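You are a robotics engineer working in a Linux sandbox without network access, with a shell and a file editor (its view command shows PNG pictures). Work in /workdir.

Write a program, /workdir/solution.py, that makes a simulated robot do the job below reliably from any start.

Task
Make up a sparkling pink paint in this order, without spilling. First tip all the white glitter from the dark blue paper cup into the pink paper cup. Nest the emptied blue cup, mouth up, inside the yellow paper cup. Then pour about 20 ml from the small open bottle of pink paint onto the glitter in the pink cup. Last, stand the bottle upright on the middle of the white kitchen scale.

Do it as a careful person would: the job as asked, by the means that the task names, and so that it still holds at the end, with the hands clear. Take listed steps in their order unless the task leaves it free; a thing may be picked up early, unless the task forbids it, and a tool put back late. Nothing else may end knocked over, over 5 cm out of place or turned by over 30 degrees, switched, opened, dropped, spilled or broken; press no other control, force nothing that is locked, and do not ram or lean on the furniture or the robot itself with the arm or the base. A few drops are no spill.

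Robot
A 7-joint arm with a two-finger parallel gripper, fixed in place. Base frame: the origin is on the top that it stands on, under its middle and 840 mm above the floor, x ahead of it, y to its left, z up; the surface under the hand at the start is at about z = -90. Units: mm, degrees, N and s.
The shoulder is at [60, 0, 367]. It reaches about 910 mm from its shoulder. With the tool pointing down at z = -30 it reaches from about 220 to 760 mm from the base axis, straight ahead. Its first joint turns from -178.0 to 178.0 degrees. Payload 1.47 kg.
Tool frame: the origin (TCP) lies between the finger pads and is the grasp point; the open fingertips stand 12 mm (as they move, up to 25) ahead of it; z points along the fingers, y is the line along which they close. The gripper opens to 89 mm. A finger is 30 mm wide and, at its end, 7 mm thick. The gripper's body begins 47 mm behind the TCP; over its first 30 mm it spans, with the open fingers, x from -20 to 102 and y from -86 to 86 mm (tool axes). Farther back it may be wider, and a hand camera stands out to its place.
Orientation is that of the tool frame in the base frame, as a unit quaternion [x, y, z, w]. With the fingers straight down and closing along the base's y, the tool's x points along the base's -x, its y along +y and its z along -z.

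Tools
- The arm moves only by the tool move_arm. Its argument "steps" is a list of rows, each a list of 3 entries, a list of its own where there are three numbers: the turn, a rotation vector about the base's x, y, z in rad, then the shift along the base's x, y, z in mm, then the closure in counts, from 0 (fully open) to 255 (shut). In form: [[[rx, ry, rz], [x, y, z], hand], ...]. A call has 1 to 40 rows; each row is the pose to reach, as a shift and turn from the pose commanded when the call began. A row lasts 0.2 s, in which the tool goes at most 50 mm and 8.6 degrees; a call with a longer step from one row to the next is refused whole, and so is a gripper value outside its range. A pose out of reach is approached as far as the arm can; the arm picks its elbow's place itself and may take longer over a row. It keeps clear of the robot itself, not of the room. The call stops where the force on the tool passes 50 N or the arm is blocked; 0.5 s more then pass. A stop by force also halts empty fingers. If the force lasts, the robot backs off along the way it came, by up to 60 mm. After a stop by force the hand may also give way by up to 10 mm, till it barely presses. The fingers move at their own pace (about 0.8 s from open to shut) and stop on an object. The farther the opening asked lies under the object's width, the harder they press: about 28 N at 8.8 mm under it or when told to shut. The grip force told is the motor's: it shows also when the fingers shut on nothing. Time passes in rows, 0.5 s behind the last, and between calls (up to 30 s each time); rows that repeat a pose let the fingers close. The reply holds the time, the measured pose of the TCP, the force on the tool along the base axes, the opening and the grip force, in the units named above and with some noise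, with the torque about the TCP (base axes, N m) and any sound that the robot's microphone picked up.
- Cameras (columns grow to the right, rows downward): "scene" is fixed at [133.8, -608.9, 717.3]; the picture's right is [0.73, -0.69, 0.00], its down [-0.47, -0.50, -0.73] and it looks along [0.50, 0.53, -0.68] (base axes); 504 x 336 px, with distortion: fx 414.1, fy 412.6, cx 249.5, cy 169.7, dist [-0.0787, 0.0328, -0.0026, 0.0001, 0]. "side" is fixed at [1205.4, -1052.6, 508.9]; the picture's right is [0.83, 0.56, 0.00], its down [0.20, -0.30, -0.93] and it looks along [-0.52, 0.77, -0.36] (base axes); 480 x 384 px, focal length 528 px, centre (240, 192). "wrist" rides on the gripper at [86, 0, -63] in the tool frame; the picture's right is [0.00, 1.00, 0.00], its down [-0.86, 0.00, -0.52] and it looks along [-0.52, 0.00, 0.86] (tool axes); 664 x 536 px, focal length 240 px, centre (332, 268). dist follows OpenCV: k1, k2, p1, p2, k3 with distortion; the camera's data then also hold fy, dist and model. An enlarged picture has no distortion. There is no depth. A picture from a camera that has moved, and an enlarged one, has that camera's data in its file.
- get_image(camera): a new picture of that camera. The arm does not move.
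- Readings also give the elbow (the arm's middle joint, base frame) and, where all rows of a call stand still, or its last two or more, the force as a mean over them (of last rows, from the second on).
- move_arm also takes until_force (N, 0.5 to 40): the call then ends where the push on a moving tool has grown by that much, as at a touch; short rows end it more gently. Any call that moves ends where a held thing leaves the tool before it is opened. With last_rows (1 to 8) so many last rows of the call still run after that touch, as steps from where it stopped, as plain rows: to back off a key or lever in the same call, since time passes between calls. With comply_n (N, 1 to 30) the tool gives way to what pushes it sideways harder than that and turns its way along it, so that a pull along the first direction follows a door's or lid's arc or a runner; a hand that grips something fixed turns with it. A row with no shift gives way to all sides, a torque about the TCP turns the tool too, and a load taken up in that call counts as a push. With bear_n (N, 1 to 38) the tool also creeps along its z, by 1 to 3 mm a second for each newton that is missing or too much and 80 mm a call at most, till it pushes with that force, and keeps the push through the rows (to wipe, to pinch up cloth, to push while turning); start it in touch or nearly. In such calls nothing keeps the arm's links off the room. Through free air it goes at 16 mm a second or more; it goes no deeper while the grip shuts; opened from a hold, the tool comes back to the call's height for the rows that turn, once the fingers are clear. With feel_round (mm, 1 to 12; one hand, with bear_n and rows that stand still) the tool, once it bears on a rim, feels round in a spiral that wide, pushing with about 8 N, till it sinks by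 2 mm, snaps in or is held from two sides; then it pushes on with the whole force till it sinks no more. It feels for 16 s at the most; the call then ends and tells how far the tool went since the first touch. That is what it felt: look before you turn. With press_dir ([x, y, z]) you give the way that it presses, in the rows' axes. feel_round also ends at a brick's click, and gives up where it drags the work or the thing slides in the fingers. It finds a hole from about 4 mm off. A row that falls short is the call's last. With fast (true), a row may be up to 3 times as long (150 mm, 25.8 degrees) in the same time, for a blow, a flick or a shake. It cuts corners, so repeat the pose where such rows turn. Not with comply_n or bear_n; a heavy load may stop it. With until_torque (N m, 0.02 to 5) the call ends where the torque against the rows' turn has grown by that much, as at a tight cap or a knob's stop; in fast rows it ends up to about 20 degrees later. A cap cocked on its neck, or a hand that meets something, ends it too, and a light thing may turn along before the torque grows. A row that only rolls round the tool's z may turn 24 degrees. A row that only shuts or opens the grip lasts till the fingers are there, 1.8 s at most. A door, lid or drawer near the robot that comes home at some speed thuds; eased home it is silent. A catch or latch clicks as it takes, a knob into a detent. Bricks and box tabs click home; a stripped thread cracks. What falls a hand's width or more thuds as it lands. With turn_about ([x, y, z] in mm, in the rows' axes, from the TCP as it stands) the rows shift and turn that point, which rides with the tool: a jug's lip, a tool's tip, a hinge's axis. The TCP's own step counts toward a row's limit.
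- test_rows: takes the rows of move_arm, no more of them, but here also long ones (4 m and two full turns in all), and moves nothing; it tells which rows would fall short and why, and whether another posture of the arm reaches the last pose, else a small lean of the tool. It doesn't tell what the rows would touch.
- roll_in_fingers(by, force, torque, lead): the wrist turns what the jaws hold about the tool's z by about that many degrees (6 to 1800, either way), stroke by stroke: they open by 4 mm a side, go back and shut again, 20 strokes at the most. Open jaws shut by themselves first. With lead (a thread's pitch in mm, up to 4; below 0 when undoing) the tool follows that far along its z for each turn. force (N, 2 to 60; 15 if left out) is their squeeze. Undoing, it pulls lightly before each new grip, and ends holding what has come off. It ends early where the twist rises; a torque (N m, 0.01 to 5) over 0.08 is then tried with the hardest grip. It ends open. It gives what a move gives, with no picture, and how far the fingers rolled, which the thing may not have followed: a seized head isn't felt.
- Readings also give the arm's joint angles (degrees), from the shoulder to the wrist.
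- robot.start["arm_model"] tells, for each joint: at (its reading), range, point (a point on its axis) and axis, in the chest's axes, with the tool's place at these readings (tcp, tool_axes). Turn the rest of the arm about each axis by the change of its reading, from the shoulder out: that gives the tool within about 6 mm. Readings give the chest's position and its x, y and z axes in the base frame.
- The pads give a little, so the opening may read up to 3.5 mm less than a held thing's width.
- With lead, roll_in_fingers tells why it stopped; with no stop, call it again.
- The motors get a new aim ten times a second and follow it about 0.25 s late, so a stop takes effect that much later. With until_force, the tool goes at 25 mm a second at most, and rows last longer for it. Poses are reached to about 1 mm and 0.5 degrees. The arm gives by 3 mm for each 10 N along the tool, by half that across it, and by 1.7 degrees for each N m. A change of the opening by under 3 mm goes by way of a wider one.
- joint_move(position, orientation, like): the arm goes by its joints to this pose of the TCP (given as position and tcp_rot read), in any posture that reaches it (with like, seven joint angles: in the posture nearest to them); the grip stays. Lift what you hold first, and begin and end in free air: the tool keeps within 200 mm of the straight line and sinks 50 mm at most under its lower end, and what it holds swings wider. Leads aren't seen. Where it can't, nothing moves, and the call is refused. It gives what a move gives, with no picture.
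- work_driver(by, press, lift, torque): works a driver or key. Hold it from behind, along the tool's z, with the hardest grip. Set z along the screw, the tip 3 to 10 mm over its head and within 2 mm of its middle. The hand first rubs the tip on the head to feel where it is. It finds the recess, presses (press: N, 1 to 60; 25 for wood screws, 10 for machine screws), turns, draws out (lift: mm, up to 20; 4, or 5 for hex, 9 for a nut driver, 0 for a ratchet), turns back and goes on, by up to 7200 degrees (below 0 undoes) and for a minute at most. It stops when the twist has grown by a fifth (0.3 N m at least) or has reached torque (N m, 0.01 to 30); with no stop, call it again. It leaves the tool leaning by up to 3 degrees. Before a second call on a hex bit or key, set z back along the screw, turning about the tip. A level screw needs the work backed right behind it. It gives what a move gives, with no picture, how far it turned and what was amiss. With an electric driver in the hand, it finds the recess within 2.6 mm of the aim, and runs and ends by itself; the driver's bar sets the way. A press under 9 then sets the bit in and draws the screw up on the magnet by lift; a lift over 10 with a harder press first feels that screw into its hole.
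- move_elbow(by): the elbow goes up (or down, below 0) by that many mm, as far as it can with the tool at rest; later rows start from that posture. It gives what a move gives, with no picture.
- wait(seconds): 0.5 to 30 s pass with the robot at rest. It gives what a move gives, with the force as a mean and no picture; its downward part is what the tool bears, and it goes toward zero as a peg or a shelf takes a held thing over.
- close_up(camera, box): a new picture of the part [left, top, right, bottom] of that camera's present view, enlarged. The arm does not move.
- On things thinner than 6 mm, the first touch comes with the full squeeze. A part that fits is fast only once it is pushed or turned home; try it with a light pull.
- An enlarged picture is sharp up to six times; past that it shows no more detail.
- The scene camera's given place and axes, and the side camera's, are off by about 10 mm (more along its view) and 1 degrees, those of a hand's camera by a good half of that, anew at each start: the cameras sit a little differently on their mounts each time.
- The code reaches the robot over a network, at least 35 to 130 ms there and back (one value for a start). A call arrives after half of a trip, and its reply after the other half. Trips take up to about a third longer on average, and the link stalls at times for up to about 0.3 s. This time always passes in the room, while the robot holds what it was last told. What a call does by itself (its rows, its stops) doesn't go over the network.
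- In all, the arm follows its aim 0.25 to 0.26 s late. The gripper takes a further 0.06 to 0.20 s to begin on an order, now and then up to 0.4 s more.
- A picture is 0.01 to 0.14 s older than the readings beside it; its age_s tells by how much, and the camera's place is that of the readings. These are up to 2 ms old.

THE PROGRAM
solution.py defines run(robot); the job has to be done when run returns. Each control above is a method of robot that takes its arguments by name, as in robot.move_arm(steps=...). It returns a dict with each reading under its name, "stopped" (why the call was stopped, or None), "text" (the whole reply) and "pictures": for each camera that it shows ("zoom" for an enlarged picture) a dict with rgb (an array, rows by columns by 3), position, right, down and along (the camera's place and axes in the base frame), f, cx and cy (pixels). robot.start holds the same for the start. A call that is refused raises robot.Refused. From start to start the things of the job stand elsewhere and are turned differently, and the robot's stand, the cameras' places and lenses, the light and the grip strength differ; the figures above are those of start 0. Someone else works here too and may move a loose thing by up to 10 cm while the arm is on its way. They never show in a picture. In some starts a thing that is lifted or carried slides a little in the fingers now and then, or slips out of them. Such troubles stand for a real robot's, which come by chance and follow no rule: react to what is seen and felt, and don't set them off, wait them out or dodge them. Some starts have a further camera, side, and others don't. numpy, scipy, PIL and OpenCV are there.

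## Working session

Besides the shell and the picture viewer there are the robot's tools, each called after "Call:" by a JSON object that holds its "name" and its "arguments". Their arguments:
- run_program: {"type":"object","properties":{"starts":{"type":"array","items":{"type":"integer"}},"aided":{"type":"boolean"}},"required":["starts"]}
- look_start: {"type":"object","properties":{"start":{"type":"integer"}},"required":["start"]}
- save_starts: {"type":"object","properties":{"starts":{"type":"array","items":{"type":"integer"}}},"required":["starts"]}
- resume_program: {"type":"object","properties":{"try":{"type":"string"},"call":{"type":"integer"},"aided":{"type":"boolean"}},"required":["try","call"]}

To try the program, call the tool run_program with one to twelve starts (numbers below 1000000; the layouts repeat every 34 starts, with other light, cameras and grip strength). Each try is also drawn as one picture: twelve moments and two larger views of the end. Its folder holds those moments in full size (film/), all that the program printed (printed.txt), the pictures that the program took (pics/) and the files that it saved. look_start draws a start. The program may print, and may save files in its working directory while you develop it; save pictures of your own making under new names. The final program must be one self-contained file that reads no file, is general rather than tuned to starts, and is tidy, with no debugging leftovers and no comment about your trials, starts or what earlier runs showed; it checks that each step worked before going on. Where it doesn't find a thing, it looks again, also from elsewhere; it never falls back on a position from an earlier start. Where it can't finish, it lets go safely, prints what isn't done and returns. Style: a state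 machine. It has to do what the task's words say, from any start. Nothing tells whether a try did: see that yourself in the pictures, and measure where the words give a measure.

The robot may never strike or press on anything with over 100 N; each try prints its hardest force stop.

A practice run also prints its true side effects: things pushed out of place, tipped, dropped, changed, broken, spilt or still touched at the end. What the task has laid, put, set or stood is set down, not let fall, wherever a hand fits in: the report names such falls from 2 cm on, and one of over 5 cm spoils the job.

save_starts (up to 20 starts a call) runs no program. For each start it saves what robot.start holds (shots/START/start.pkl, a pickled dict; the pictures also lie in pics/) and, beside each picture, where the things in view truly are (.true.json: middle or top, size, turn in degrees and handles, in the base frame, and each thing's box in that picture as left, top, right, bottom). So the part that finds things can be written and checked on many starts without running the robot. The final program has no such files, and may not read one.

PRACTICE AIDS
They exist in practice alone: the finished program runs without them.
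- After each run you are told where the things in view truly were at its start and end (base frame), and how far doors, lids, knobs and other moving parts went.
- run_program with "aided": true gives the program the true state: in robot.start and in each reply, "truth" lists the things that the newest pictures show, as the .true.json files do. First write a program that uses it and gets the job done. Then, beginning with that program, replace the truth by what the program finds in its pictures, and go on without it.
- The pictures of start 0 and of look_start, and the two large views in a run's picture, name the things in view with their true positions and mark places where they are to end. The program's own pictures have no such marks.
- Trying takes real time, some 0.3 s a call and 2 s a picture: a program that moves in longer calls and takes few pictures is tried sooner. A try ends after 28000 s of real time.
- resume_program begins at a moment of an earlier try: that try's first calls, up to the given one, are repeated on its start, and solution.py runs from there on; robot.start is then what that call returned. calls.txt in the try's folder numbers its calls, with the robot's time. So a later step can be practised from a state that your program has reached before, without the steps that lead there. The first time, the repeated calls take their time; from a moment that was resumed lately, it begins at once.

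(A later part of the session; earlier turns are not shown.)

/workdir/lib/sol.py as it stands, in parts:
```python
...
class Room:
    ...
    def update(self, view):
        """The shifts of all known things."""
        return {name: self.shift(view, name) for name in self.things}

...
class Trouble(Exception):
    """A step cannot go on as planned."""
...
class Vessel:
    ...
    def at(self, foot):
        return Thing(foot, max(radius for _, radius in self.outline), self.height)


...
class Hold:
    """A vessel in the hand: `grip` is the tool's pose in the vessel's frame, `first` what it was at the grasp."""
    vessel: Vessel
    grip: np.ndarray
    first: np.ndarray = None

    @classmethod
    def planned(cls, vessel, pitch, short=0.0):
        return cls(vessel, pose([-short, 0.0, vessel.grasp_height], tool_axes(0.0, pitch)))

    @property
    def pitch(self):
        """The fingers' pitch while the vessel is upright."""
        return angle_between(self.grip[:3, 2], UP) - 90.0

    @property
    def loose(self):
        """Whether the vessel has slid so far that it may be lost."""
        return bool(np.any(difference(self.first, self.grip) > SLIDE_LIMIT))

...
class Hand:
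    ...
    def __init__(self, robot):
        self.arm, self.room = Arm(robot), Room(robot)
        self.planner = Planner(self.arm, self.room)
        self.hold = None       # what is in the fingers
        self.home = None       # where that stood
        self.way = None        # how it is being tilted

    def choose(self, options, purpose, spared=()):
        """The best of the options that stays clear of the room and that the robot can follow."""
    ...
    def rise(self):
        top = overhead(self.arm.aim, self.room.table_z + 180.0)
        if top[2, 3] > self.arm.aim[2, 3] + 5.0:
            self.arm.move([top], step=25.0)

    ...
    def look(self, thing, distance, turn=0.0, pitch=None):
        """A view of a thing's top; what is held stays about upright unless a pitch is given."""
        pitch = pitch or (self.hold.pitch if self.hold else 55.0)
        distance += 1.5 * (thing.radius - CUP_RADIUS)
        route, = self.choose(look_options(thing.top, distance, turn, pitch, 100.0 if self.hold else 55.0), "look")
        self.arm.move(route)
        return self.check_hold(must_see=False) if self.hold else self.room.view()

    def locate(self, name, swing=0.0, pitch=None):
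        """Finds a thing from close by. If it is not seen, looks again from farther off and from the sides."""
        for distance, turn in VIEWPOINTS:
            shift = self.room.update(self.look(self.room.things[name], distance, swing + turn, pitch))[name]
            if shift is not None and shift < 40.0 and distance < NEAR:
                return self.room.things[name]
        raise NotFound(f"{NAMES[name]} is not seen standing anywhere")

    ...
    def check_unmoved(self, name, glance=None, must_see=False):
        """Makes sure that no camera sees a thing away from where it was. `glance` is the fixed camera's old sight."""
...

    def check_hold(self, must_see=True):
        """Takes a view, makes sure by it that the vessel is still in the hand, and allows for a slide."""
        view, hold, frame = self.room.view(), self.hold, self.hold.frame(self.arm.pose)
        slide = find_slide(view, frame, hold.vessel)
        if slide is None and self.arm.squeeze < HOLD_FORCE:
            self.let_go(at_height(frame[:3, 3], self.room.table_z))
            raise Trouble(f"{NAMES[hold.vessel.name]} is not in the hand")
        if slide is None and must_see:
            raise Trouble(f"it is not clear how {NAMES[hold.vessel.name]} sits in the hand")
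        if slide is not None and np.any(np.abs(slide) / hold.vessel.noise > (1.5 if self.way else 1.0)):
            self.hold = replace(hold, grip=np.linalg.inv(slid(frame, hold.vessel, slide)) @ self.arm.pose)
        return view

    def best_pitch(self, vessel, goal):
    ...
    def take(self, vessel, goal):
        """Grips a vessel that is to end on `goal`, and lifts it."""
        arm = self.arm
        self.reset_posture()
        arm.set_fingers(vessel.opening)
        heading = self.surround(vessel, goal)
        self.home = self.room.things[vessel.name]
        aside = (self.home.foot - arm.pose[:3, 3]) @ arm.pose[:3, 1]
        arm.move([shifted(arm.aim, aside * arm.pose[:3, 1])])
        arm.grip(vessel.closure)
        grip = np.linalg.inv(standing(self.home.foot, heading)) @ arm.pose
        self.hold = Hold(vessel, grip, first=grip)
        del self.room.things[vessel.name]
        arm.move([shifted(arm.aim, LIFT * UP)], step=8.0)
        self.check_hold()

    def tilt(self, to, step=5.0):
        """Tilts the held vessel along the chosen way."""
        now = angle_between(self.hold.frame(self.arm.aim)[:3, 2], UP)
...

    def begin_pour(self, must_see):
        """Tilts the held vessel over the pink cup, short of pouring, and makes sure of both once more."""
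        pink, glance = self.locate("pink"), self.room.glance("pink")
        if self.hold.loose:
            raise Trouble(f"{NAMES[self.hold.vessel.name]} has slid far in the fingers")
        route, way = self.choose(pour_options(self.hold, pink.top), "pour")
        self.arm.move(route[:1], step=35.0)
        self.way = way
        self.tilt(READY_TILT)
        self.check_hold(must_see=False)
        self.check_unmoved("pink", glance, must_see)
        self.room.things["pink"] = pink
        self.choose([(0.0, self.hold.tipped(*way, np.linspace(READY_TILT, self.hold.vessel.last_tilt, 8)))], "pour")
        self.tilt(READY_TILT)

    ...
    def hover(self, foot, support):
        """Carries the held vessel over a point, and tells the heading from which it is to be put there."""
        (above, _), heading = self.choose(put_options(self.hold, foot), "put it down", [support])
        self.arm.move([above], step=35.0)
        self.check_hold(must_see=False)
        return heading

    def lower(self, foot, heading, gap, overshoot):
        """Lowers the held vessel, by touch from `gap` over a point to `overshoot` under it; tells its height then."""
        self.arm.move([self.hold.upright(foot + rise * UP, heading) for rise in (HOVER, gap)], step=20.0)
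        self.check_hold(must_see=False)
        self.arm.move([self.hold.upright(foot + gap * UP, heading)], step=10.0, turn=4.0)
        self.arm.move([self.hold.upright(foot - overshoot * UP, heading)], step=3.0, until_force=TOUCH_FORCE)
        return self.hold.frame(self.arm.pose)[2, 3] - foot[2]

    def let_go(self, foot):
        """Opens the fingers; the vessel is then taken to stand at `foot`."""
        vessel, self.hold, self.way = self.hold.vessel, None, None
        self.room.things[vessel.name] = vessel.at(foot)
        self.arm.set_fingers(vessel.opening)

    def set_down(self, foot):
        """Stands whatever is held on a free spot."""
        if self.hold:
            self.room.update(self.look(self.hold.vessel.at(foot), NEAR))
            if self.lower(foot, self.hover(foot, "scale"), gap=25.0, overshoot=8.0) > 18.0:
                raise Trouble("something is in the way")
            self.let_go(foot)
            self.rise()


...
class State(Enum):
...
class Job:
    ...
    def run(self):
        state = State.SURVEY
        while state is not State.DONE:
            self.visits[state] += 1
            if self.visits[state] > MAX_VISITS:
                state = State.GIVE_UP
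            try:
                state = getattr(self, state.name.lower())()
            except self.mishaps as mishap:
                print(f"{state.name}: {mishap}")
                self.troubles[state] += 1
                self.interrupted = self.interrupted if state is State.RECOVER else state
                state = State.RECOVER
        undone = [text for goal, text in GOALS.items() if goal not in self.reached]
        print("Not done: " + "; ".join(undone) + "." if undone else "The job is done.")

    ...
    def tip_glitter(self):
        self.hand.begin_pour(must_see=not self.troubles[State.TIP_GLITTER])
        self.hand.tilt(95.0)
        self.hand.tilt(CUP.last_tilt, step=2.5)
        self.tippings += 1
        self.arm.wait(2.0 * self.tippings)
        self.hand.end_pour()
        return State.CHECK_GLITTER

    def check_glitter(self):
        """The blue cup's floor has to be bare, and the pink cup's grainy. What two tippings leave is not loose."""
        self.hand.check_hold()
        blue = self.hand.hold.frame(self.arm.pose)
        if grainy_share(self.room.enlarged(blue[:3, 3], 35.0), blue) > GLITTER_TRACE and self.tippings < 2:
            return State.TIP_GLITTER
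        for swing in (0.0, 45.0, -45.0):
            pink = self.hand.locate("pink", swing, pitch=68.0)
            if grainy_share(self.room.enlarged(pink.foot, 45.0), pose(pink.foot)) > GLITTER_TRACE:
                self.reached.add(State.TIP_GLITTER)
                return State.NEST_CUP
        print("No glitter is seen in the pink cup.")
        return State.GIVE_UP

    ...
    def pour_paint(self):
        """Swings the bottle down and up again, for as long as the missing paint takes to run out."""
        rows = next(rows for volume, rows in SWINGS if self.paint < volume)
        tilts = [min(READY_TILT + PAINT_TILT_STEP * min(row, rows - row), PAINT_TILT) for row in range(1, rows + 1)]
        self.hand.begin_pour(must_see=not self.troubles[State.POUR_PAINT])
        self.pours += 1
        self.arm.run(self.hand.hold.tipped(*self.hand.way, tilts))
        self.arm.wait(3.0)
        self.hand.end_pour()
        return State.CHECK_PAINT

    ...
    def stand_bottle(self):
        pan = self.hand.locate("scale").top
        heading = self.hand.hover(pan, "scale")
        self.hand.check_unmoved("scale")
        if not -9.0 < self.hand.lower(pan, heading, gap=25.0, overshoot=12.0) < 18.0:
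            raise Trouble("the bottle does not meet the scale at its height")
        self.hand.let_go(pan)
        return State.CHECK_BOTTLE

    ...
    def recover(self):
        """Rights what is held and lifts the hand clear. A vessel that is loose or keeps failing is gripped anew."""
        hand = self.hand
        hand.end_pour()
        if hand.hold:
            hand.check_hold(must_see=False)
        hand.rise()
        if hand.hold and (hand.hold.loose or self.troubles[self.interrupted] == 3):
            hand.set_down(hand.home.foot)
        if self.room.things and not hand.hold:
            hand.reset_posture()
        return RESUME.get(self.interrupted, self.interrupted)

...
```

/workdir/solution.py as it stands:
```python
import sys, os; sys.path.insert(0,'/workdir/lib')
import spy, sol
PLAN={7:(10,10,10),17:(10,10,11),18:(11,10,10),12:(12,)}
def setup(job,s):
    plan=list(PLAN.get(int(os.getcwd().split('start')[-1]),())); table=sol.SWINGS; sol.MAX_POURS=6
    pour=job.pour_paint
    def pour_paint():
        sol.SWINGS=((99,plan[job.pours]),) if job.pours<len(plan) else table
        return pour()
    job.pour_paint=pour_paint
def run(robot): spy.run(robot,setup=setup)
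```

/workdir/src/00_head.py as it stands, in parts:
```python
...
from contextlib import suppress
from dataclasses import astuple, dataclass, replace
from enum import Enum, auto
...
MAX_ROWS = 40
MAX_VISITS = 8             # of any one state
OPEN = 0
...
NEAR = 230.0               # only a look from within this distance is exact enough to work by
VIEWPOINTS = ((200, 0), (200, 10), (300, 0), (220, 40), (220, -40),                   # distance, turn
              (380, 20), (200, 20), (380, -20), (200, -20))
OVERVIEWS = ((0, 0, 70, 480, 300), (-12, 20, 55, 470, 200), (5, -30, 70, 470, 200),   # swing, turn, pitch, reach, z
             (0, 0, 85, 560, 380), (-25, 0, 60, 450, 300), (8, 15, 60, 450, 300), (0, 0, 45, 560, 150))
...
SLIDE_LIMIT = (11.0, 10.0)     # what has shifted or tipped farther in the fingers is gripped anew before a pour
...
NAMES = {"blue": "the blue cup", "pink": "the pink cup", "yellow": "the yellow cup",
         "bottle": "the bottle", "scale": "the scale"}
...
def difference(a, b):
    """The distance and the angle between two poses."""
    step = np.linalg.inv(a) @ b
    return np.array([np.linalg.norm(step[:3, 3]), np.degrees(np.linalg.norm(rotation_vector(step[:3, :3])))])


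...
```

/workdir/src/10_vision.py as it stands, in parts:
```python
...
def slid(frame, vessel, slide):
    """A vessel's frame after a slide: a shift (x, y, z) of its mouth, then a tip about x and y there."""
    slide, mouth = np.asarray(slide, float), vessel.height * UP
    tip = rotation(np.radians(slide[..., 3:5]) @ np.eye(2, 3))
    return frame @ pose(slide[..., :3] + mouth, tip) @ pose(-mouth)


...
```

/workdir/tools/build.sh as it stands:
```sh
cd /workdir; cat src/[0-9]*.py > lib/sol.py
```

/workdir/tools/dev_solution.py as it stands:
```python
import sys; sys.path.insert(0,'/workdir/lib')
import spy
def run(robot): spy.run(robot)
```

```bash
cd /workdir; cat > tools/ed.py <<'E'
def sub(path,old,new):
    s=open(path).read(); assert s.count(old)==1,(path,old,s.count(old))
    open(path,'w').write(s.replace(old,new))
H,V,R,A,T,J=('/workdir/src/'+n for n in('00_head.py','10_vision.py','15_room.py','20_arm.py','30_routes.py','40_job.py'))
E
python3 - <<'E'
import sys; sys.path.insert(0,'tools')
from ed import *
sub(H,'MAX_VISITS = 8             # of any one state','MAX_VISITS = 10            # of any one state')
sub(H,'''OVERVIEWS = (''','''SIDES = (0.0, 50.0, -50.0)     # each time that a step fails, its work is come at from the next of these
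OVERVIEWS = (''')
sub(T,'''    first: np.ndarray = None

''','''    first: np.ndarray = None
    seen: bool = True      # whether the last picture showed how it sits

''')
sub(T,'''        """Whether the vessel has slid so far that it may be lost."""
        return bool(np.any(difference(self.first, self.grip) > SLIDE_LIMIT))''','''        """Whether the vessel has slid so far that it may be lost, or cannot be made out."""
        return not self.seen or bool(np.any(difference(self.first, self.grip) > SLIDE_LIMIT))''')
sub(J,'''        self.way = None        # how it is being tilted
''','''        self.way = None        # how it is being tilted
        self.failures = 0      # how often the present step has failed before
''')
sub(J,'self.check_hold(must_see=False) if self.hold else','self.check_hold() if self.hold else')
sub(J,'''        for distance, turn in VIEWPOINTS:
''','''        swing += SIDES[self.failures % len(SIDES)]
        for distance, turn in VIEWPOINTS:
''')
sub(J,'def check_hold(self, must_see=True):','def check_hold(self):')
sub(J,'''        if slide is None and must_see:
            raise Trouble(f"it is not clear how {NAMES[hold.vessel.name]} sits in the hand")
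        if slide is not None and np.any(np.abs(slide) / hold.vessel.noise > (1.5 if self.way else 1.0)):
            self.hold = replace(hold, grip=np.linalg.inv(slid(frame, hold.vessel, slide)) @ self.arm.pose)
        return view
''','''        hold.seen = slide is not None
        if hold.seen and np.any(np.abs(slide) / hold.vessel.noise > (1.5 if self.way else 1.0)):
            hold.grip = np.linalg.inv(slid(frame, hold.vessel, slide)) @ self.arm.pose
        return view

    def check_firm(self):
        """Objects to a loose hold, unless gripping anew has already been tried in vain."""
        if self.hold.loose and self.failures < 4:
            raise Trouble(f"{NAMES[self.hold.vessel.name]} is not seen to sit firmly in the fingers")
''')
sub(J,'def begin_pour(self, must_see):','def begin_pour(self):')
sub(J,'''        if self.hold.loose:
            raise Trouble(f"{NAMES[self.hold.vessel.name]} has slid far in the fingers")
''','''        self.check_firm()
''')
sub(J,'''        self.check_hold(must_see=False)
        self.check_unmoved("pink", glance, must_see)
''','''        self.check_hold()
        self.check_firm()
        self.check_unmoved("pink", glance, must_see=not self.failures)
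''')
s=open(J).read().replace('check_hold(must_see=False)','check_hold()'); open(J,'w').write(s)
sub(J,'begin_pour(must_see=not self.troubles[State.TIP_GLITTER])','begin_pour()')
sub(J,'begin_pour(must_see=not self.troubles[State.POUR_PAINT])','begin_pour()')
sub(J,'''            try:
                state = getattr''','''            self.hand.failures = self.troubles[state]
            try:
                state = getattr''')
sub(J,'''        self.hand.check_hold()
        blue = self''','''        self.hand.check_hold()
        if not self.hand.hold.seen:
            self.hand.check_firm()
        blue = self''')
sub(J,'''    def set_down(self, foot):
        """Stands whatever is held on a free spot."""
        if self.hold:
            self.room.update(self.look(self.hold.vessel.at(foot), NEAR))
            if self.lower(foot, self.hover(foot, "scale"), gap=25.0, overshoot=8.0) > 18.0:
                raise Trouble("something is in the way")
            self.let_go(foot)
            self.rise()
''','''    def stand(self, foot, heading):
        """Lowers the held vessel from its hovering place until it meets the surface at `foot`, and lets go."""
        height = self.lower(foot, heading, gap=35.0, overshoot=12.0)
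        if not -9.0 < height < (12.0 if self.hold.seen else 32.0):
            raise Trouble(f"{NAMES[self.hold.vessel.name]} does not meet the surface at its height")
        self.let_go(foot)

    def set_down(self, foot):
        """Stands whatever is held on a free spot."""
        if self.hold:
            self.room.update(self.look(self.hold.vessel.at(foot), NEAR))
            self.stand(foot, self.hover(foot, "scale"))
            self.rise()
''')
sub(J,'''        if not -9.0 < self.hand.lower(pan, heading, gap=25.0, overshoot=12.0) < 18.0:
            raise Trouble("the bottle does not meet the scale at its height")
        self.hand.let_go(pan)
''','''        self.hand.stand(pan, heading)
''')
sub(J,'''        if hand.hold and (hand.hold.loose or self.troubles[self.interrupted] == 3):''','''        if hand.hold and (hand.hold.loose or self.troubles[self.interrupted] == 3) and hand.failures < 3:''')
sub(H,'from dataclasses import astuple, dataclass, replace','from dataclasses import astuple, dataclass')
E
sh tools/build.sh; grep -n "replace" lib/sol.py; time python3 tools/t_hold.py bottle 028; time python3 tools/t_hold.py blue 028
```

```text
028_start21
    103:None[[65, 12, 8, 0, 0], [36, 8, 12, 0, 0]]
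141 err mean [ 0.2  0.2  0.3 -0.1] sd [0.6 0.6 0.9 0.5] max [2.4 1.5 2.8 2.5] slide med [ 0.1 -0.3 -0.6  0.  -0. ] share [ 89  90  96  99  99 104 106 111 113 114 115 115 116 119]
20 err mean [-0.2 -0.2 -0.  -0.2] sd [0.7 0.8 0.8 0.7] max [1.9 1.5 1.9 2.2] slide med [ 0.4  0.1 -0.6 -0.   0.1] share [ 94 105 114 117 118 120 124 126 131 134 134 140 141 142]
none 1
028_start12
    71:[-2.6  1.4 -3.5 -0.3 -1. ] err[ 0.5 -5.3  7.9  6. ] t7 s[36 29]
028_start17
    36:[ 0.2 -0.1 -4.7 -0.2 -0.8] err[-0.4  0.5  5.2 -0.8] t0 s[77 62]
    39:[-3.3 -0.6 -7.2 -1.8 -3.7] err[ 1.   1.4  4.6 -1. ] t3 s[76 77]
    44:[ 0.2  1.1 -0.3  0.2  0.3] err[ 1.3 -0.4  5.6  0.7] t56 s[74 60]
    52:[ 0.3 -0.1  1.4 -3.2 -2.3] err[0.9 0.5 4.7 0.1] t4 s[74 80]
    56:[-2.2 -0.3 -0.3 -0.6 -4.4] err[1.2 0.6 5.3 0.4] t17 s[71 46]
    60:[-0.3  1.3  0.7  0.1 -0.1] err[1.1 0.  4.6 0.6] t6 s[64 63]
028_start18
    52:[-1.  -0.1 -5.5 -0.4 -1.3] err[-0.2 -0.1  5.1 -0.5] t1 s[49 55]
028_start20
    35:[ 0.5  0.1 -5.4 -1.1 -0.2] err[ 0.1  0.3  6.1 -1.1] t0 s[50 60]
    51:[ 0.6  0.1 -5.4  0.  -0.2] err[ 0.2 -0.3  6.7 -0.2] t0 s[49 84]
64 err mean [ 0.5  0.2  1.4 -0.4] sd [0.6 1.  2.5 1.2] max [1.5 5.3 7.9 6. ] slide med [-0.5 -0.1 -0.6  0.1 -1.3] share [ 66  84 100 103 105 106 108 108 108 108 109 110 110 110]
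8 err mean [ 0.  -0.   1.1  1. ] sd [0.6 0.6 2.  0.3] max [1.3 1.  5.6 1.4] slide med [ 0.4  0.7 -0.2  0.  -1.2] share [ 90  91  96  98 106 118 119 134]
none 0
real	0m53.428s
user	0m52.179s
sys	0m0.282s

real	0m50.224s
user	0m46.985s
sys	0m2.527s
```

```bash
cd /workdir; python3 - <<'E'
import sys; sys.path.insert(0,'tools')
from ed import *
sub(J,'''        height = self.lower(foot, heading, gap=35.0, overshoot=12.0)
        if not -9.0 < height < (12.0 if self.hold.seen else 32.0):
''','''        if not -9.0 < self.lower(foot, heading, gap=35.0, overshoot=12.0) < 30.0:
''')
E
sh tools/build.sh; cp tools/dev_solution.py solution.py; python3 -c "
import sys; sys.path.insert(0,'lib'); import sol"; awk 'length>120{print FILENAME": "FNR": "length}' src/*.py
```

```text
src/20_arm.py: 165: 122
src/40_job.py: 96: 121
```

Call:
{"name": "run_program", "arguments": {"starts": [20,21,23,37,42,45,49,53], "aided": true}}

```text
start 20: the program ran to its end; ended at 178 s after 128 calls; force stops 0; side effects: none; picture: runs/029_start20/film.png
truly, at the start (base frame, mm): paper cup middle [629.0, -485.0, -54.0], turned -96.0 degrees; paper cup middle [760.0, -182.0, -54.0], turned -56.0 degrees; paper cup middle [683.0, 48.0, -54.0], turned 23.0 degrees; paint bottle middle [471.0, -377.0, -46.0], turned 144.0 degrees; kitchen scale pan top [458.0, -174.0, -72.0], turned 0.0 degrees; sponge middle [230.0, -90.0, 16.0]
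truly, at the end (base frame, mm): paper cup middle [684.0, 49.0, -30.0], turned -46.0 degrees; paper cup middle [760.0, -182.0, -54.0], turned -56.0 degrees; paper cup middle [684.0, 49.0, -54.0], turned 21.0 degrees; paint bottle middle [456.0, -174.0, -28.0], turned -92.0 degrees; kitchen scale pan top [458.0, -174.0, -72.0], turned 0.0 degrees; sponge middle [230.0, -90.0, 16.0]; kitchen scale middle [458.0, -192.0, -81.0], turned 0.0 degrees; kitchen scale tare button middle [513.0, -278.0, -71.0], slid to -0.0 (shut 0.0, open 2.0); cotton rag middle [14.0, -56.0, 3.0], its own corners [[-117.0, -181.0, 3.0], [121.0, -189.0, 4.0], [133.0, 52.0, 3.0], [-103.0, 62.0, 5.0]], 100% lying open
truly, parts that move: kitchen scale tare button slides from 0 (shut) to 2 (open) mm: -0 at the start, -0 to -0 on the way, -0 at the end; lamp button slides from 0 (shut) to 3 (open) mm: -0 at the start, -0 to -0 on the way, -0 at the end; top supply chest drawer slides from 0 (shut) to 343 (open) mm: 0 at the start, 0 to 0 on the way, 0 at the end
The pink cup holds 19.6 ml of paint.
The bottle stands 1 mm from the middle of the pan.
The job is done.

start 21: the program ran to its end; ended at 179 s after 141 calls; force stops 0; side effects: none; picture: runs/029_start21/film.png
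truly, at the start (base frame, mm): paper cup middle [302.0, -762.0, -54.0], turned -64.0 degrees; paper cup middle [377.0, -494.0, -54.0], turned 72.0 degrees; paper cup middle [592.0, -390.0, -54.0], turned 126.0 degrees; paint bottle middle [270.0, -617.0, -46.0], turned -152.0 degrees; kitchen scale pan top [310.0, -334.0, -72.0], turned -45.0 degrees; lamp plug middle [684.0, -207.0, 70.0], turned -45.0 degrees; kitchen scale middle [298.0, -347.0, -81.0], turned -45.0 degrees; kitchen scale tare button middle [276.0, -447.0, -71.0], slid to -0.0 (shut 0.0, open 2.0); lamp cord middle [699.0, -310.0, -65.0]; sponge middle [134.0, -120.0, 16.0]
truly, at the end (base frame, mm): paper cup middle [592.0, -390.0, -29.0], turned -29.0 degrees; paper cup middle [377.0, -494.0, -54.0], turned 72.0 degrees; paper cup middle [592.0, -390.0, -54.0], turned 126.0 degrees; paint bottle middle [309.0, -333.0, -28.0], turned -51.0 degrees; kitchen scale pan top [310.0, -334.0, -72.0], turned -45.0 degrees; sponge middle [134.0, -120.0, 16.0]; kitchen scale middle [298.0, -347.0, -81.0], turned -45.0 degrees; kitchen scale tare button middle [276.0, -447.0, -71.0], slid to -0.0 (shut 0.0, open 2.0); cotton rag middle [5.0, 57.0, 3.0], its own corners [[-175.0, 61.0, 3.0], [-13.0, -113.0, 4.0], [167.0, 49.0, 3.0], [6.0, 223.0, 5.0]], 100% lying open
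truly, parts that move: kitchen scale tare button slides from 0 (shut) to 2 (open) mm: -0 at the start, -0 to -0 on the way, -0 at the end; lamp button slides from 0 (shut) to 3 (open) mm: -0 at the start, -0 to -0 on the way, -0 at the end
TIP_GLITTER: the blue cup is not seen to sit firmly in the fingers
The pink cup holds 22.2 ml of paint.
The bottle stands 1 mm from the middle of the pan.
The job is done.

start 23: the program ran to its end; ended at 189 s after 141 calls; force stops 0; side effects: none; picture: runs/029_start23/film.png
truly, at the start (base frame, mm): paper cup middle [736.0, 463.0, -54.0], turned 164.0 degrees; paper cup middle [503.0, 433.0, -54.0], turned -130.0 degrees; paper cup middle [414.0, 380.0, -54.0], turned -99.0 degrees; paint bottle middle [414.0, 161.0, -46.0], turned -161.0 degrees; kitchen scale pan top [257.0, 320.0, -72.0], turned 45.0 degrees; sponge middle [120.0, 134.0, 16.0]; kitchen scale middle [269.0, 308.0, -81.0], turned 45.0 degrees; kitchen scale tare button middle [369.0, 286.0, -71.0], slid to -0.0 (shut 0.0, open 2.0); lamp plug middle [207.0, 684.0, 70.0], turned 45.0 degrees
truly, at the end (base frame, mm): paper cup middle [415.0, 380.0, -30.0], turned 171.0 degrees; paper cup middle [503.0, 433.0, -54.0], turned -130.0 degrees; paper cup middle [415.0, 380.0, -54.0], turned -99.0 degrees; paint bottle middle [258.0, 318.0, -28.0], turned -133.0 degrees; kitchen scale pan top [257.0, 320.0, -72.0], turned 45.0 degrees; kitchen scale tare button middle [369.0, 286.0, -71.0], slid to -0.0 (shut 0.0, open 2.0); sponge middle [120.0, 134.0, 16.0]; kitchen scale middle [269.0, 308.0, -81.0], turned 45.0 degrees
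truly, parts that move: kitchen scale tare button slides from 0 (shut) to 2 (open) mm: -0 at the start, -0 to -0 on the way, -0 at the end; lamp button slides from 0 (shut) to 3 (open) mm: -0 at the start, -0 to -0 on the way, -0 at the end
POUR_PAINT: the pink cup is out of sight
The pink cup holds 20.0 ml of paint.
The bottle stands 0 mm from the middle of the pan.
The job is done.

start 37: the program ran to its end; ended at 169 s after 131 calls; force stops 0; side effects: none; picture: runs/029_start37/film.png
truly, at the start (base frame, mm): paper cup middle [515.0, 448.0, -54.0], turned 142.0 degrees; paper cup middle [596.0, 364.0, -54.0], turned -62.0 degrees; paper cup middle [364.0, 476.0, -54.0], turned -155.0 degrees; paint bottle middle [685.0, 290.0, -46.0], turned -126.0 degrees; kitchen scale pan top [402.0, 307.0, -72.0], turned 45.0 degrees; kitchen scale tare button middle [514.0, 272.0, -71.0], slid to -0.0 (shut 0.0, open 2.0); kitchen scale middle [414.0, 294.0, -81.0], turned 45.0 degrees
truly, at the end (base frame, mm): paper cup middle [364.0, 476.0, -30.0], turned -177.0 degrees; paper cup middle [596.0, 364.0, -54.0], turned -62.0 degrees; paper cup middle [364.0, 476.0, -54.0], turned -155.0 degrees; paint bottle middle [401.0, 306.0, -28.0], turned -93.0 degrees; kitchen scale pan top [402.0, 307.0, -72.0], turned 45.0 degrees; kitchen scale tare button middle [514.0, 272.0, -71.0], slid to -0.0 (shut 0.0, open 2.0); kitchen scale middle [414.0, 294.0, -81.0], turned 45.0 degrees; sponge middle [156.0, 99.0, 16.0]
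truly, parts that move: kitchen scale tare button slides from 0 (shut) to 2 (open) mm: -0 at the start, -0 to -0 on the way, -0 at the end; lamp button slides from 0 (shut) to 3 (open) mm: -0 at the start, -0 to -0 on the way, -0 at the end
The pink cup holds 19.2 ml of paint.
The bottle stands 1 mm from the middle of the pan.
The job is done.

start 42: the program ran to its end; ended at 166 s after 131 calls; force stops 0; side effects: none; picture: runs/029_start42/film.png
truly, at the start (base frame, mm): paper cup middle [598.0, -443.0, -54.0], turned 148.0 degrees; paper cup middle [573.0, -191.0, -54.0], turned -170.0 degrees; paper cup middle [436.0, 53.0, -54.0], turned 31.0 degrees; paint bottle middle [366.0, -460.0, -46.0], turned 57.0 degrees; kitchen scale pan top [408.0, -177.0, -72.0], turned 0.0 degrees; lamp plug middle [630.0, 238.0, 70.0], turned 0.0 degrees; sponge middle [180.0, -90.0, 16.0]
truly, at the end (base frame, mm): paper cup middle [436.0, 53.0, -30.0], turned -103.0 degrees; paper cup middle [573.0, -191.0, -54.0], turned -170.0 degrees; paper cup middle [436.0, 53.0, -54.0], turned 32.0 degrees; paint bottle middle [366.0, -459.0, -46.0], turned 63.0 degrees; kitchen scale pan top [408.0, -177.0, -72.0], turned 0.0 degrees; kitchen scale tare button middle [463.0, -281.0, -71.0], slid to -0.0 (shut 0.0, open 2.0); kitchen scale middle [408.0, -195.0, -81.0], turned 0.0 degrees; fabric blossom middle [846.0, -181.0, -84.0], turned 0.0 degrees; fabric blossom middle [847.0, -118.0, -84.0], turned 50.0 degrees; paper plate middle [878.0, -150.0, -82.0], turned 0.0 degrees
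truly, parts that move: kitchen scale tare button slides from 0 (shut) to 2 (open) mm: -0 at the start, -0 to -0 on the way, -0 at the end
POUR_PAINT: the bottle is not seen to sit firmly in the fingers
RECOVER: stopped in row 7: the arm was blocked (upper arm on something outside); the commanded pose is now the measured one
RECOVER: stopped in row 2: the arm was blocked (upper arm on something outside); the commanded pose is now the measured one
RECOVER: stopped in row 2: the arm was blocked (upper arm on something outside); the commanded pose is now the measured one
RECOVER: stopped in row 2: the arm was blocked (upper arm on something outside); the commanded pose is now the measured one
RECOVER: stopped in row 2: the arm was blocked (upper arm on something outside); the commanded pose is now the measured one
RECOVER: stopped in row 2: the arm was blocked (upper arm on something outside); the commanded pose is now the measured one
RECOVER: stopped in row 2: the arm was blocked (upper arm on something outside); the commanded pose is now the measured one
RECOVER: stopped in row 2: the arm was blocked (upper arm on something outside); the commanded pose is now the measured one
RECOVER: stopped in row 2: the arm was blocked (upper arm on something outside); the commanded pose is now the measured one
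RECOVER: stopped in row 2: the arm was blocked (upper arm on something outside); the commanded pose is now the measured one
Not done: pour about 20 ml of paint onto the glitter; stand the bottle on the middle of the scale.

start 45: the program ran to its end; ended at 216 s after 167 calls; force stops 0; side effects: none; picture: runs/029_start45/film.png
truly, at the start (base frame, mm): paper cup middle [786.0, 385.0, -54.0], turned 98.0 degrees; paper cup middle [594.0, 529.0, -54.0], turned -141.0 degrees; paper cup middle [389.0, 501.0, -54.0], turned -22.0 degrees; paint bottle middle [733.0, 233.0, -46.0], turned 156.0 degrees; kitchen scale pan top [454.0, 194.0, -72.0], turned 45.0 degrees; sponge middle [191.0, 134.0, 16.0]; kitchen scale middle [467.0, 181.0, -81.0], turned 45.0 degrees
truly, at the end (base frame, mm): paper cup middle [389.0, 501.0, -30.0], turned 136.0 degrees; paper cup middle [594.0, 529.0, -54.0], turned -140.0 degrees; paper cup middle [389.0, 501.0, -54.0], turned -22.0 degrees; paint bottle middle [452.0, 192.0, -28.0], turned -131.0 degrees; kitchen scale pan top [454.0, 194.0, -72.0], turned 45.0 degrees; sponge middle [191.0, 134.0, 16.0]; kitchen scale middle [467.0, 181.0, -81.0], turned 45.0 degrees; kitchen scale tare button middle [566.0, 159.0, -71.0], slid to -0.0 (shut 0.0, open 2.0); cotton rag middle [14.0, 5.0, 3.0], its own corners [[10.0, -175.0, 3.0], [184.0, -13.0, 4.0], [22.0, 167.0, 3.0], [-152.0, 6.0, 5.0]], 100% lying open
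truly, parts that move: kitchen scale tare button slides from 0 (shut) to 2 (open) mm: -0 at the start, -0 to -0 on the way, -0 at the end; lamp button slides from 0 (shut) to 3 (open) mm: -0 at the start, -0 to -0 on the way, -0 at the end
POUR_PAINT: the bottle is not seen to sit firmly in the fingers
The pink cup holds 20.0 ml of paint.
The bottle stands 1 mm from the middle of the pan.
The job is done.

start 49: the program ran to its end; ended at 173 s after 136 calls; force stops 0; side effects: none; picture: runs/029_start49/film.png
truly, at the start (base frame, mm): paper cup middle [392.0, 657.0, -54.0], turned 115.0 degrees; paper cup middle [213.0, 608.0, -54.0], turned 45.0 degrees; paper cup middle [92.0, 594.0, -54.0], turned -15.0 degrees; paint bottle middle [470.0, 448.0, -46.0], turned -103.0 degrees; kitchen scale pan top [254.0, 458.0, -72.0], turned 90.0 degrees; sponge middle [90.0, 230.0, 16.0]; cotton rag middle [56.0, 14.0, 3.0], its own corners [[181.0, -117.0, 3.0], [189.0, 121.0, 4.0], [-52.0, 133.0, 3.0], [-62.0, -103.0, 5.0]], 100% lying open; kitchen scale middle [272.0, 458.0, -81.0], turned 90.0 degrees; kitchen scale tare button middle [358.0, 513.0, -71.0], slid to -0.0 (shut 0.0, open 2.0)
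truly, at the end (base frame, mm): paper cup middle [92.0, 594.0, -30.0], turned 143.0 degrees; paper cup middle [213.0, 608.0, -54.0], turned 45.0 degrees; paper cup middle [92.0, 594.0, -54.0], turned -15.0 degrees; paint bottle middle [254.0, 459.0, -28.0], turned -41.0 degrees; kitchen scale pan top [254.0, 458.0, -72.0], turned 90.0 degrees; sponge middle [90.0, 230.0, 16.0]; kitchen scale middle [272.0, 458.0, -81.0], turned 90.0 degrees; kitchen scale tare button middle [358.0, 513.0, -71.0], slid to -0.0 (shut 0.0, open 2.0); cotton rag middle [56.0, 14.0, 3.0], its own corners [[181.0, -117.0, 3.0], [189.0, 121.0, 4.0], [-52.0, 133.0, 3.0], [-62.0, -103.0, 5.0]], 100% lying open
truly, parts that move: kitchen scale tare button slides from 0 (shut) to 2 (open) mm: -0 at the start, -0 to -0 on the way, -0 at the end
The pink cup holds 16.5 ml of paint.
The bottle stands 2 mm from the middle of the pan.
The job is done.

start 53: the program ran to its end; ended at 165 s after 128 calls; force stops 0; side effects: none; picture: runs/029_start53/film.png
truly, at the start (base frame, mm): paper cup middle [656.0, -404.0, -54.0], turned 42.0 degrees; paper cup middle [697.0, -148.0, -54.0], turned -36.0 degrees; paper cup middle [655.0, 25.0, -54.0], turned 30.0 degrees; paint bottle middle [759.0, -417.0, -46.0], turned 128.0 degrees; kitchen scale pan top [479.0, -117.0, -72.0], turned 0.0 degrees; kitchen scale middle [479.0, -135.0, -81.0], turned 0.0 degrees; sponge middle [180.0, -90.0, 16.0]; kitchen scale tare button middle [534.0, -221.0, -71.0], slid to -0.0 (shut 0.0, open 2.0)
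truly, at the end (base frame, mm): paper cup middle [656.0, 25.0, -30.0], turned 75.0 degrees; paper cup middle [697.0, -148.0, -54.0], turned -36.0 degrees; paper cup middle [656.0, 25.0, -54.0], turned 30.0 degrees; paint bottle middle [479.0, -116.0, -28.0], turned -142.0 degrees; kitchen scale pan top [479.0, -117.0, -72.0], turned 0.0 degrees; sponge middle [180.0, -90.0, 16.0]; kitchen scale middle [479.0, -135.0, -81.0], turned 0.0 degrees; kitchen scale tare button middle [534.0, -221.0, -71.0], slid to -0.0 (shut 0.0, open 2.0)
truly, parts that move: kitchen scale tare button slides from 0 (shut) to 2 (open) mm: -0 at the start, -0 to -0 on the way, -0 at the end; lamp button slides from 0 (shut) to 3 (open) mm: -0 at the start, -0 to -0 on the way, -0 at the end
The pink cup holds 20.5 ml of paint.
The bottle stands 2 mm from the middle of the pan.
The job is done.
```

```bash
cd /workdir; python3 tools/summ.py 029; grep -n "" runs/029_start42/log.txt | sed -n '/take_bottle/,$p' | cut -c1-260 | head -120
```

```text
029_start20 P42 g0.024 g0.334 shift63:yellow=None noglance64y low0.7 shift69:yellow=None noglance70y P42 ml19.5 cost113:9.3 shift116:scale=None low0.6 487 s
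029_start21 P42 g0.051 H60:[-0.9, -4.8, -1.7]56/58 <60 TIP_GLITTER: the blue cup is not seen to sit firmly in the finge> g0.012 g0.182 shift76:yellow=None low-0.5 shift82:yellow=None noglance83y P42 ml22.2 shift129:scale=None low0.2 513 s
029_start23 P42 g0.028 g0.218 shift63:yellow=None low0.4 shift69:yellow=None noglance70y P55 cost97:3.7 shift101:pink=None noglance102p <102 POUR_PAINT: the pink cup is out of sight> cost109:3.7 shift113:pink=None noglance114p cost114:3.4 ml20.0 shift129:scale=None low-0.6 558 s
029_start37 P42 g0.032 g0.253 shift63:yellow=None low-0.2 shift69:yellow=None noglance70y P42 H112:[-1.4, 0.3, -3.2]1/0 ml19.1 shift119:scale=None low-0.6 487 s
029_start42 P42 H51:[0.5, 2.2, -1.5]3/0 g0.004 g0.259 shift63:yellow=None low-0.0 shift69:yellow=None noglance70y P42 <97 POUR_PAINT: the bottle is not seen to sit firmly in the fingers> low-0.5 <113 RECOVER: stopped in row 7: the arm was blocked (upper arm on som> <115 RECOVER: stopped in row 2: the arm was blocked (upper arm on som> <117 RECOVER: stopped in row 2: the arm was blocked (upper arm on som> <119 RECOVER: stopped in row 2: the arm was blocked (upper arm on som> <121 RECOVER: stopped in row 2: the arm was blocked (upper arm on som> <123 RECOVER: stopped in row 2: the arm was blocked (upper arm on som> <125 RECOVER: stopped in row 2: the arm was blocked (upper arm on som> <127 RECOVER: stopped in row 2: the arm was blocked (upper arm on som> <129 RECOVER: stopped in row 2: the arm was blocked (upper arm on som> <131 RECOVER: stopped in row 2: the arm was blocked (upper arm on som> <131 Not done: pour about 20 ml of paint onto the glitter; stand the > 371 s
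029_start45 P42 g0.0 g0.235 shift63:yellow=None low-0.0 shift69:yellow=None noglance70y P48 <97 POUR_PAINT: the bottle is not seen to sit firmly in the fingers> H105:[1.0, 0.1, -1.7]3/0 H107:[1.1, 0.2, -1.7]3/0 low1.6 P48 ml20.0 shift155:scale=None low-0.8 553 s
029_start49 P36 g0.0 g0.252 shift62:yellow=None low0.2 shift68:yellow=None noglance69y P48 ml15.6 ml15.6 ml16.5 TEST118 low-0.3 523 s
029_start53 cost14:3.6 P42 g0.039 g0.234 shift63:yellow=None low-0.1 shift69:yellow=None noglance70y P42 cost82:3.1 ml20.4 shift116:scale=None low0.1 479 s
163: 77 take_bottle/take/reset_posture move7 t=105.9 p=[561.0, -253.3, 171.6] F=[0.6, -0.3, 0.6] w=88.8 g=0.0 q=[-101, 60, 68, 121, -51, 25, -31]  
164: 78 take_bottle/take/reset_posture/straighten join t=108.4 p=[560.4, -252.3, 170.4] F=[-0.4, 0.4, -1.1] w=88.8 g=0.0 q=[-26, 26, 0, 140, 0, -32, 0]  
165: 79 take_bottle/take/set_fingers move1 t=109.6 p=[559.8, -252.2, 170.0] F=[-0.2, 0.0, 0.3] w=60.7 g=0.1 q=[-26, 26, 0, 140, 0, -32, 0]  
166:      [costs] best 0.0 of 72/99 
167: 81 take_bottle/take/surround/locate/look move8 t=112.1 p=[311.2, -379.9, 61.7] F=[0.4, 0.2, -0.6] w=60.7 g=0.1 q=[-49, 37, -9, 150, -6, -43, 8]  
168: 82 take_bottle/take/surround/locate/look PIC wrist wrist
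169:      [update] bottle[ 365.7 -460.7] scale[ 406.  -178.8]
170:      [best_pitch] 42.0
171:      [costs] best 1.6 of 10/55 short 0 -101.0
172: 84 take_bottle/take/surround    move6 t=116.3 p=[376.3, -411.3, 5.6] F=[0.2, 0.5, -0.3] w=60.7 g=0.1 q=[-10, 68, -17, 104, 97, -32, -14]  
173: 85 take_bottle/take/surround/stays PIC wrist wrist
174:      [shift] bottle 0.7 [ 365.2 -460.2  -89.5]
175: 86 take_bottle/take/surround    move5 t=118.1 p=[364.5, -461.5, -40.6] F=[0.1, 0.8, 0.2] w=60.7 g=0.1 q=[-15, 78, -19, 94, 93, -29, -12]  
176: 87 take_bottle/take/surround/stays PIC wrist wrist
177:      [shift] bottle 1.0 [ 365.1 -459.2  -89.5]
178: 88 take_bottle/take             move1 t=119.1 p=[364.8, -461.2, -41.5] F=[0.7, -0.2, 0.7] w=60.7 g=0.1 q=[-15, 78, -19, 94, 93, -29, -12]  
179: 89 take_bottle/take/grip/set_fingers move1 t=120.5 p=[365.1, -461.0, -41.4] F=[0.2, -0.2, -0.4] w=33.3 g=27.4 q=[-15, 78, -19, 94, 93, -29, -12]  
180:        truth: bottle[365, -460, -46, 0]
181: 90 take_bottle/take/grip/wait   wait t=121.5 p=[365.0, -461.1, -41.4] F=[0.6, -0.5, 0.6] w=33.3 g=27.6 q=[-15, 78, -19, 94, 93, -29, -12]  
182: 91 take_bottle/take/grip/wait   wait t=122.6 p=[365.0, -461.1, -41.4] F=[0.6, 0.7, 0.0] w=33.3 g=27.6 q=[-15, 78, -19, 94, 93, -29, -12]  
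183: 92 take_bottle/take             move15 t=126.2 p=[365.0, -459.7, 78.0] F=[-0.7, -0.4, -1.1] w=33.0 g=27.7 q=[-16, 57, -18, 106, 99, -31, -27]  
184:        truth: bottle[365, -458, 49, 0]
185: 93 take_bottle/take/check_hold  PIC wrist wrist
186:      [refine_slide] [ -0.1  -0.5 -24.9  -0.    0. ] e0.00 shares [92 76 66  0  0]
187:      [refine_slide] [ 1.9 -0.6 -3.9 -0.   5.3] e-0.00 shares [25 19 29  0  0]
188:      [find_slide] [ -0.1  -0.5 -24.9  -0.    0. ]
189:      [check_hold] HOLDERR [ 0.3  0.4 -0. ] tilt 0 vs 0
190:      [costs] best 0.0 of 72/99 
191: 95 pour_paint/begin_pour/locate/look move11 t=129.7 p=[458.7, -147.0, 81.7] F=[0.4, 0.5, 0.5] w=32.6 g=28.2 q=[-13, 45, -7, 157, -2, -70, 6]  
192:        truth: bottle[456, -146, 53, 1]
193: 96 pour_paint/begin_pour/locate/look/check_hold PIC wrist wrist
194:      [refine_slide] [-1.7  0.4 -0.4  0.  -0. ] e0.00 shares [79 72 77  0  0]
195:      [refine_slide] [-1.7  0.4 -0.4  0.  -0. ] e0.00 shares [79 72 77  0  0]
196:      [find_slide] [-1.7  0.4 -0.4  0.  -0. ]
197:      [check_hold] HOLDERR [-0.9  0.6  0.3] tilt 1 vs 0
198:      [update] pink[ 572.  -190.8]
199: 97 pour_paint/begin_pour/glance/enlarged PIC zoom scene
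200:      [glance] pink [ 579.4 -206.1] vs [ 572.  -190.8]
201:PRINT POUR_PAINT: the bottle is not seen to sit firmly in the fingers
202: 98 recover/check_hold           PIC wrist wrist
203:      [refine_slide] [-1.4  0.1 -0.2  0.  -0. ] e0.00 shares [79 74 74  0  0]
204:      [refine_slide] [-1.4  0.1 -0.2  0.  -0. ] e0.00 shares [79 74 74  0  0]
205:      [find_slide] [-1.4  0.1 -0.2  0.  -0. ]
206:      [check_hold] HOLDERR [-0.9  0.6  0.3] tilt 1 vs 0
207: 99 recover/rise                 move1 t=131.4 p=[457.4, -147.7, 90.2] F=[-0.3, -0.1, -1.7] w=32.6 g=27.7 q=[-13, 43, -8, 158, -2, -69, 6]  
208:        truth: bottle[455, -147, 61, 1]
209:      [costs] best 0.0 of 39/99 
210:101 recover/set_down/look        move6 t=134.1 p=[296.7, -354.9, 99.7] F=[0.3, -0.2, -0.5] w=32.6 g=28.0 q=[-35, 43, -21, 158, -6, -67, 16]  
211:        truth: bottle[296, -353, 71, 0]
212:102 recover/set_down/look/check_hold PIC wrist wrist
213:      [refine_slide] [-1.3  0.3  0.1  0.  -0.1] e0.00 shares [92 76 61  0  0]
214:      [refine_slide] [-1.3  0.3  0.1  0.  -0.1] e0.00 shares [92 76 61  0  0]
215:      [find_slide] [-1.3  0.3  0.1  0.  -0.1]
216:      [check_hold] HOLDERR [-0.   1.2  0.3] tilt 0 vs 0
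217:      [update] scale[ 405.7 -177.6]
218:      [costs] best 0.2 of 3/11 -86.0
219:104 recover/set_down/hover       move4 t=136.0 p=[367.2, -461.0, 68.0] F=[-0.6, -0.7, -0.1] w=32.6 g=28.0 q=[-16, 54, -23, 127, 44, -32, 16]  
220:        truth: bottle[367, -458, 39, 0]
221:105 recover/set_down/hover/check_hold PIC wrist wrist
222:      [refine_slide] [-1.5  0.5  0.4 -0.  -0.2] e0.00 shares [97 85 60  0  0]
223:      [refine_slide] [-1.5  0.5  0.4 -0.  -0.2] e0.00 shares [97 85 60  0  0]
224:      [find_slide] [-1.5  0.5  0.4 -0.  -0.2]
225:      [check_hold] HOLDERR [-1.   0.7 -0. ] tilt 0 vs 0
226:106 recover/set_down/stand/lower move4 t=137.9 p=[366.3, -461.8, 18.8] F=[0.3, -0.5, -1.0] w=32.6 g=28.7 q=[-19, 62, -20, 122, 42, -36, 20]  
227:        truth: bottle[366, -459, -10, 0]
228:107 recover/set_down/stand/lower/check_hold PIC wrist wrist
229:      [refine_slide] [-1.   0.5  0.1 -0.  -0.1] e0.00 shares [98 89 59  0  0]
230:      [refine_slide] [-1.   0.5  0.1 -0.  -0.1] e0.00 shares [98 89 59  0  0]
231:      [find_slide] [-1.   0.5  0.1 -0.  -0.1]
232:      [check_hold] HOLDERR [-0.8  0.6  0.2] tilt 0 vs 0
233:108 recover/set_down/stand/lower move1 t=139.8 p=[366.0, -462.5, 18.3] F=[1.1, 0.7, -0.7] w=32.6 g=28.0 q=[-19, 62, -20, 122, 42, -36, 20]  
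234:        truth: bottle[366, -460, -11, 0]
235:109 recover/set_down/stand/lower move16 t=143.2 p=[365.7, -461.5, -17.0] F=[-0.7, -0.3, 0.2] w=32.6 g=28.1 q=[-20, 69, -19, 117, 42, -37, 22] stopped in row 14: the force on the tool changed by as much as was asked; the commanded pose now lies on the row's
236:        truth: bottle[365, -459, -46, 0]
237:      [lower] -0.5
238:110 recover/set_down/stand/let_go/set_fingers move1 t=144.4 p=[366.4, -460.8, -17.0] F=[0.3, -0.4, -0.4] w=60.2 g=0.1 q=[-20, 69, -19, 117, 42, -37, 22]  
239:        truth: bottle[366, -459, -46, 0]
240:111 recover/set_down/rise        move5 t=146.0 p=[366.8, -461.0, 91.2] F=[-0.3, -0.2, -0.5] w=60.2 g=0.0 q=[-14, 50, -25, 129, 44, -30, 15]  
241:113 recover/reset_posture        move7 t=148.8 p=[523.2, -328.4, 152.4] F=[0.4, 0.2, 0.4] w=60.2 g=0.0 q=[44, 77, -68, 121, 60, 20, 36] stopped in row 7: the arm was blocked (upper arm on something outside); the commanded pose is now the measured one {'the
242:PRINT RECOVER: stopped in row 7: the arm was blocked (upper arm on something outside); the commanded pose is now the measured one
243:115 recover/reset_posture        move2 t=150.7 p=[532.6, -325.0, 156.7] F=[-0.1, 0.5, -0.4] w=60.2 g=0.1 q=[45, 77, -69, 120, 58, 21, 38] stopped in row 2: the arm was blocked (upper arm on something outside); the commanded pose is now the measured one {'t
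244:PRINT RECOVER: stopped in row 2: the arm was blocked (upper arm on something outside); the commanded pose is now the measured one
245:117 recover/reset_posture        move2 t=152.6 p=[541.5, -321.2, 159.5] F=[-0.2, -0.5, -0.1] w=60.2 g=0.0 q=[45, 77, -70, 118, 57, 23, 40] stopped in row 2: the arm was blocked (upper arm on something outside); the commanded pose is now the measured one {'
246:PRINT RECOVER: stopped in row 2: the arm was blocked (upper arm on something outside); the commanded pose is now the measured one
247:119 recover/reset_posture        move2 t=154.5 p=[548.3, -317.2, 162.8] F=[0.2, -0.9, -0.1] w=60.2 g=0.0 q=[45, 77, -71, 117, 56, 24, 41] stopped in row 2: the arm was blocked (upper arm on something outside); the commanded pose is now the measured one {'t
248:PRINT RECOVER: stopped in row 2: the arm was blocked (upper arm on something outside); the commanded pose is now the measured one
249:121 recover/reset_posture        move2 t=156.4 p=[552.8, -315.3, 165.1] F=[-0.5, -0.1, 0.2] w=60.2 g=0.0 q=[45, 77, -71, 117, 55, 24, 42] stopped in row 2: the arm was blocked (upper arm on something outside); the commanded pose is now the measured one {'t
250:PRINT RECOVER: stopped in row 2: the arm was blocked (upper arm on something outside); the commanded pose is now the measured one
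251:123 recover/reset_posture        move2 t=158.2 p=[555.3, -313.7, 167.4] F=[0.3, 0.8, -0.4] w=60.2 g=0.1 q=[45, 77, -71, 116, 55, 25, 42] stopped in row 2: the arm was blocked (upper arm on something outside); the commanded pose is now the measured one {'th
252:PRINT RECOVER: stopped in row 2: the arm was blocked (upper arm on something outside); the commanded pose is now the measured one
253:125 recover/reset_posture        move2 t=160.1 p=[556.3, -313.4, 168.6] F=[0.9, 0.3, -0.3] w=60.2 g=0.1 q=[45, 77, -72, 116, 54, 25, 43] stopped in row 2: the arm was blocked (upper arm on something outside); the commanded pose is now the measured one {'th
254:PRINT RECOVER: stopped in row 2: the arm was blocked (upper arm on something outside); the commanded pose is now the measured one
255:127 recover/reset_posture        move2 t=162.0 p=[558.1, -312.2, 169.4] F=[-0.4, 0.1, -0.3] w=60.2 g=0.0 q=[45, 77, -72, 116, 54, 25, 43] stopped in row 2: the arm was blocked (upper arm on something outside); the commanded pose is now the measured one {'t
256:PRINT RECOVER: stopped in row 2: the arm was blocked (upper arm on something outside); the commanded pose is now the measured one
257:129 recover/reset_posture        move2 t=163.9 p=[559.2, -311.0, 170.2] F=[0.5, 0.5, 0.3] w=60.2 g=0.1 q=[45, 77, -72, 116, 53, 25, 44] stopped in row 2: the arm was blocked (upper arm on something outside); the commanded pose is now the measured one {'the
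258:PRINT RECOVER: stopped in row 2: the arm was blocked (upper arm on something outside); the commanded pose is now the measured one
259:131 recover/reset_posture        move2 t=165.7 p=[559.7, -310.2, 169.3] F=[0.6, -0.1, -0.4] w=60.2 g=0.1 q=[45, 76, -72, 116, 53, 25, 44] stopped in row 2: the arm was blocked (upper arm on something outside); the commanded pose is now the measured one {'t
260:PRINT RECOVER: stopped in row 2: the arm was blocked (upper arm on something outside); the commanded pose is now the measured one
261:PRINT Not done: pour about 20 ml of paint onto the glitter; stand the bottle on the middle of the scale.
262:END real 371 s
```

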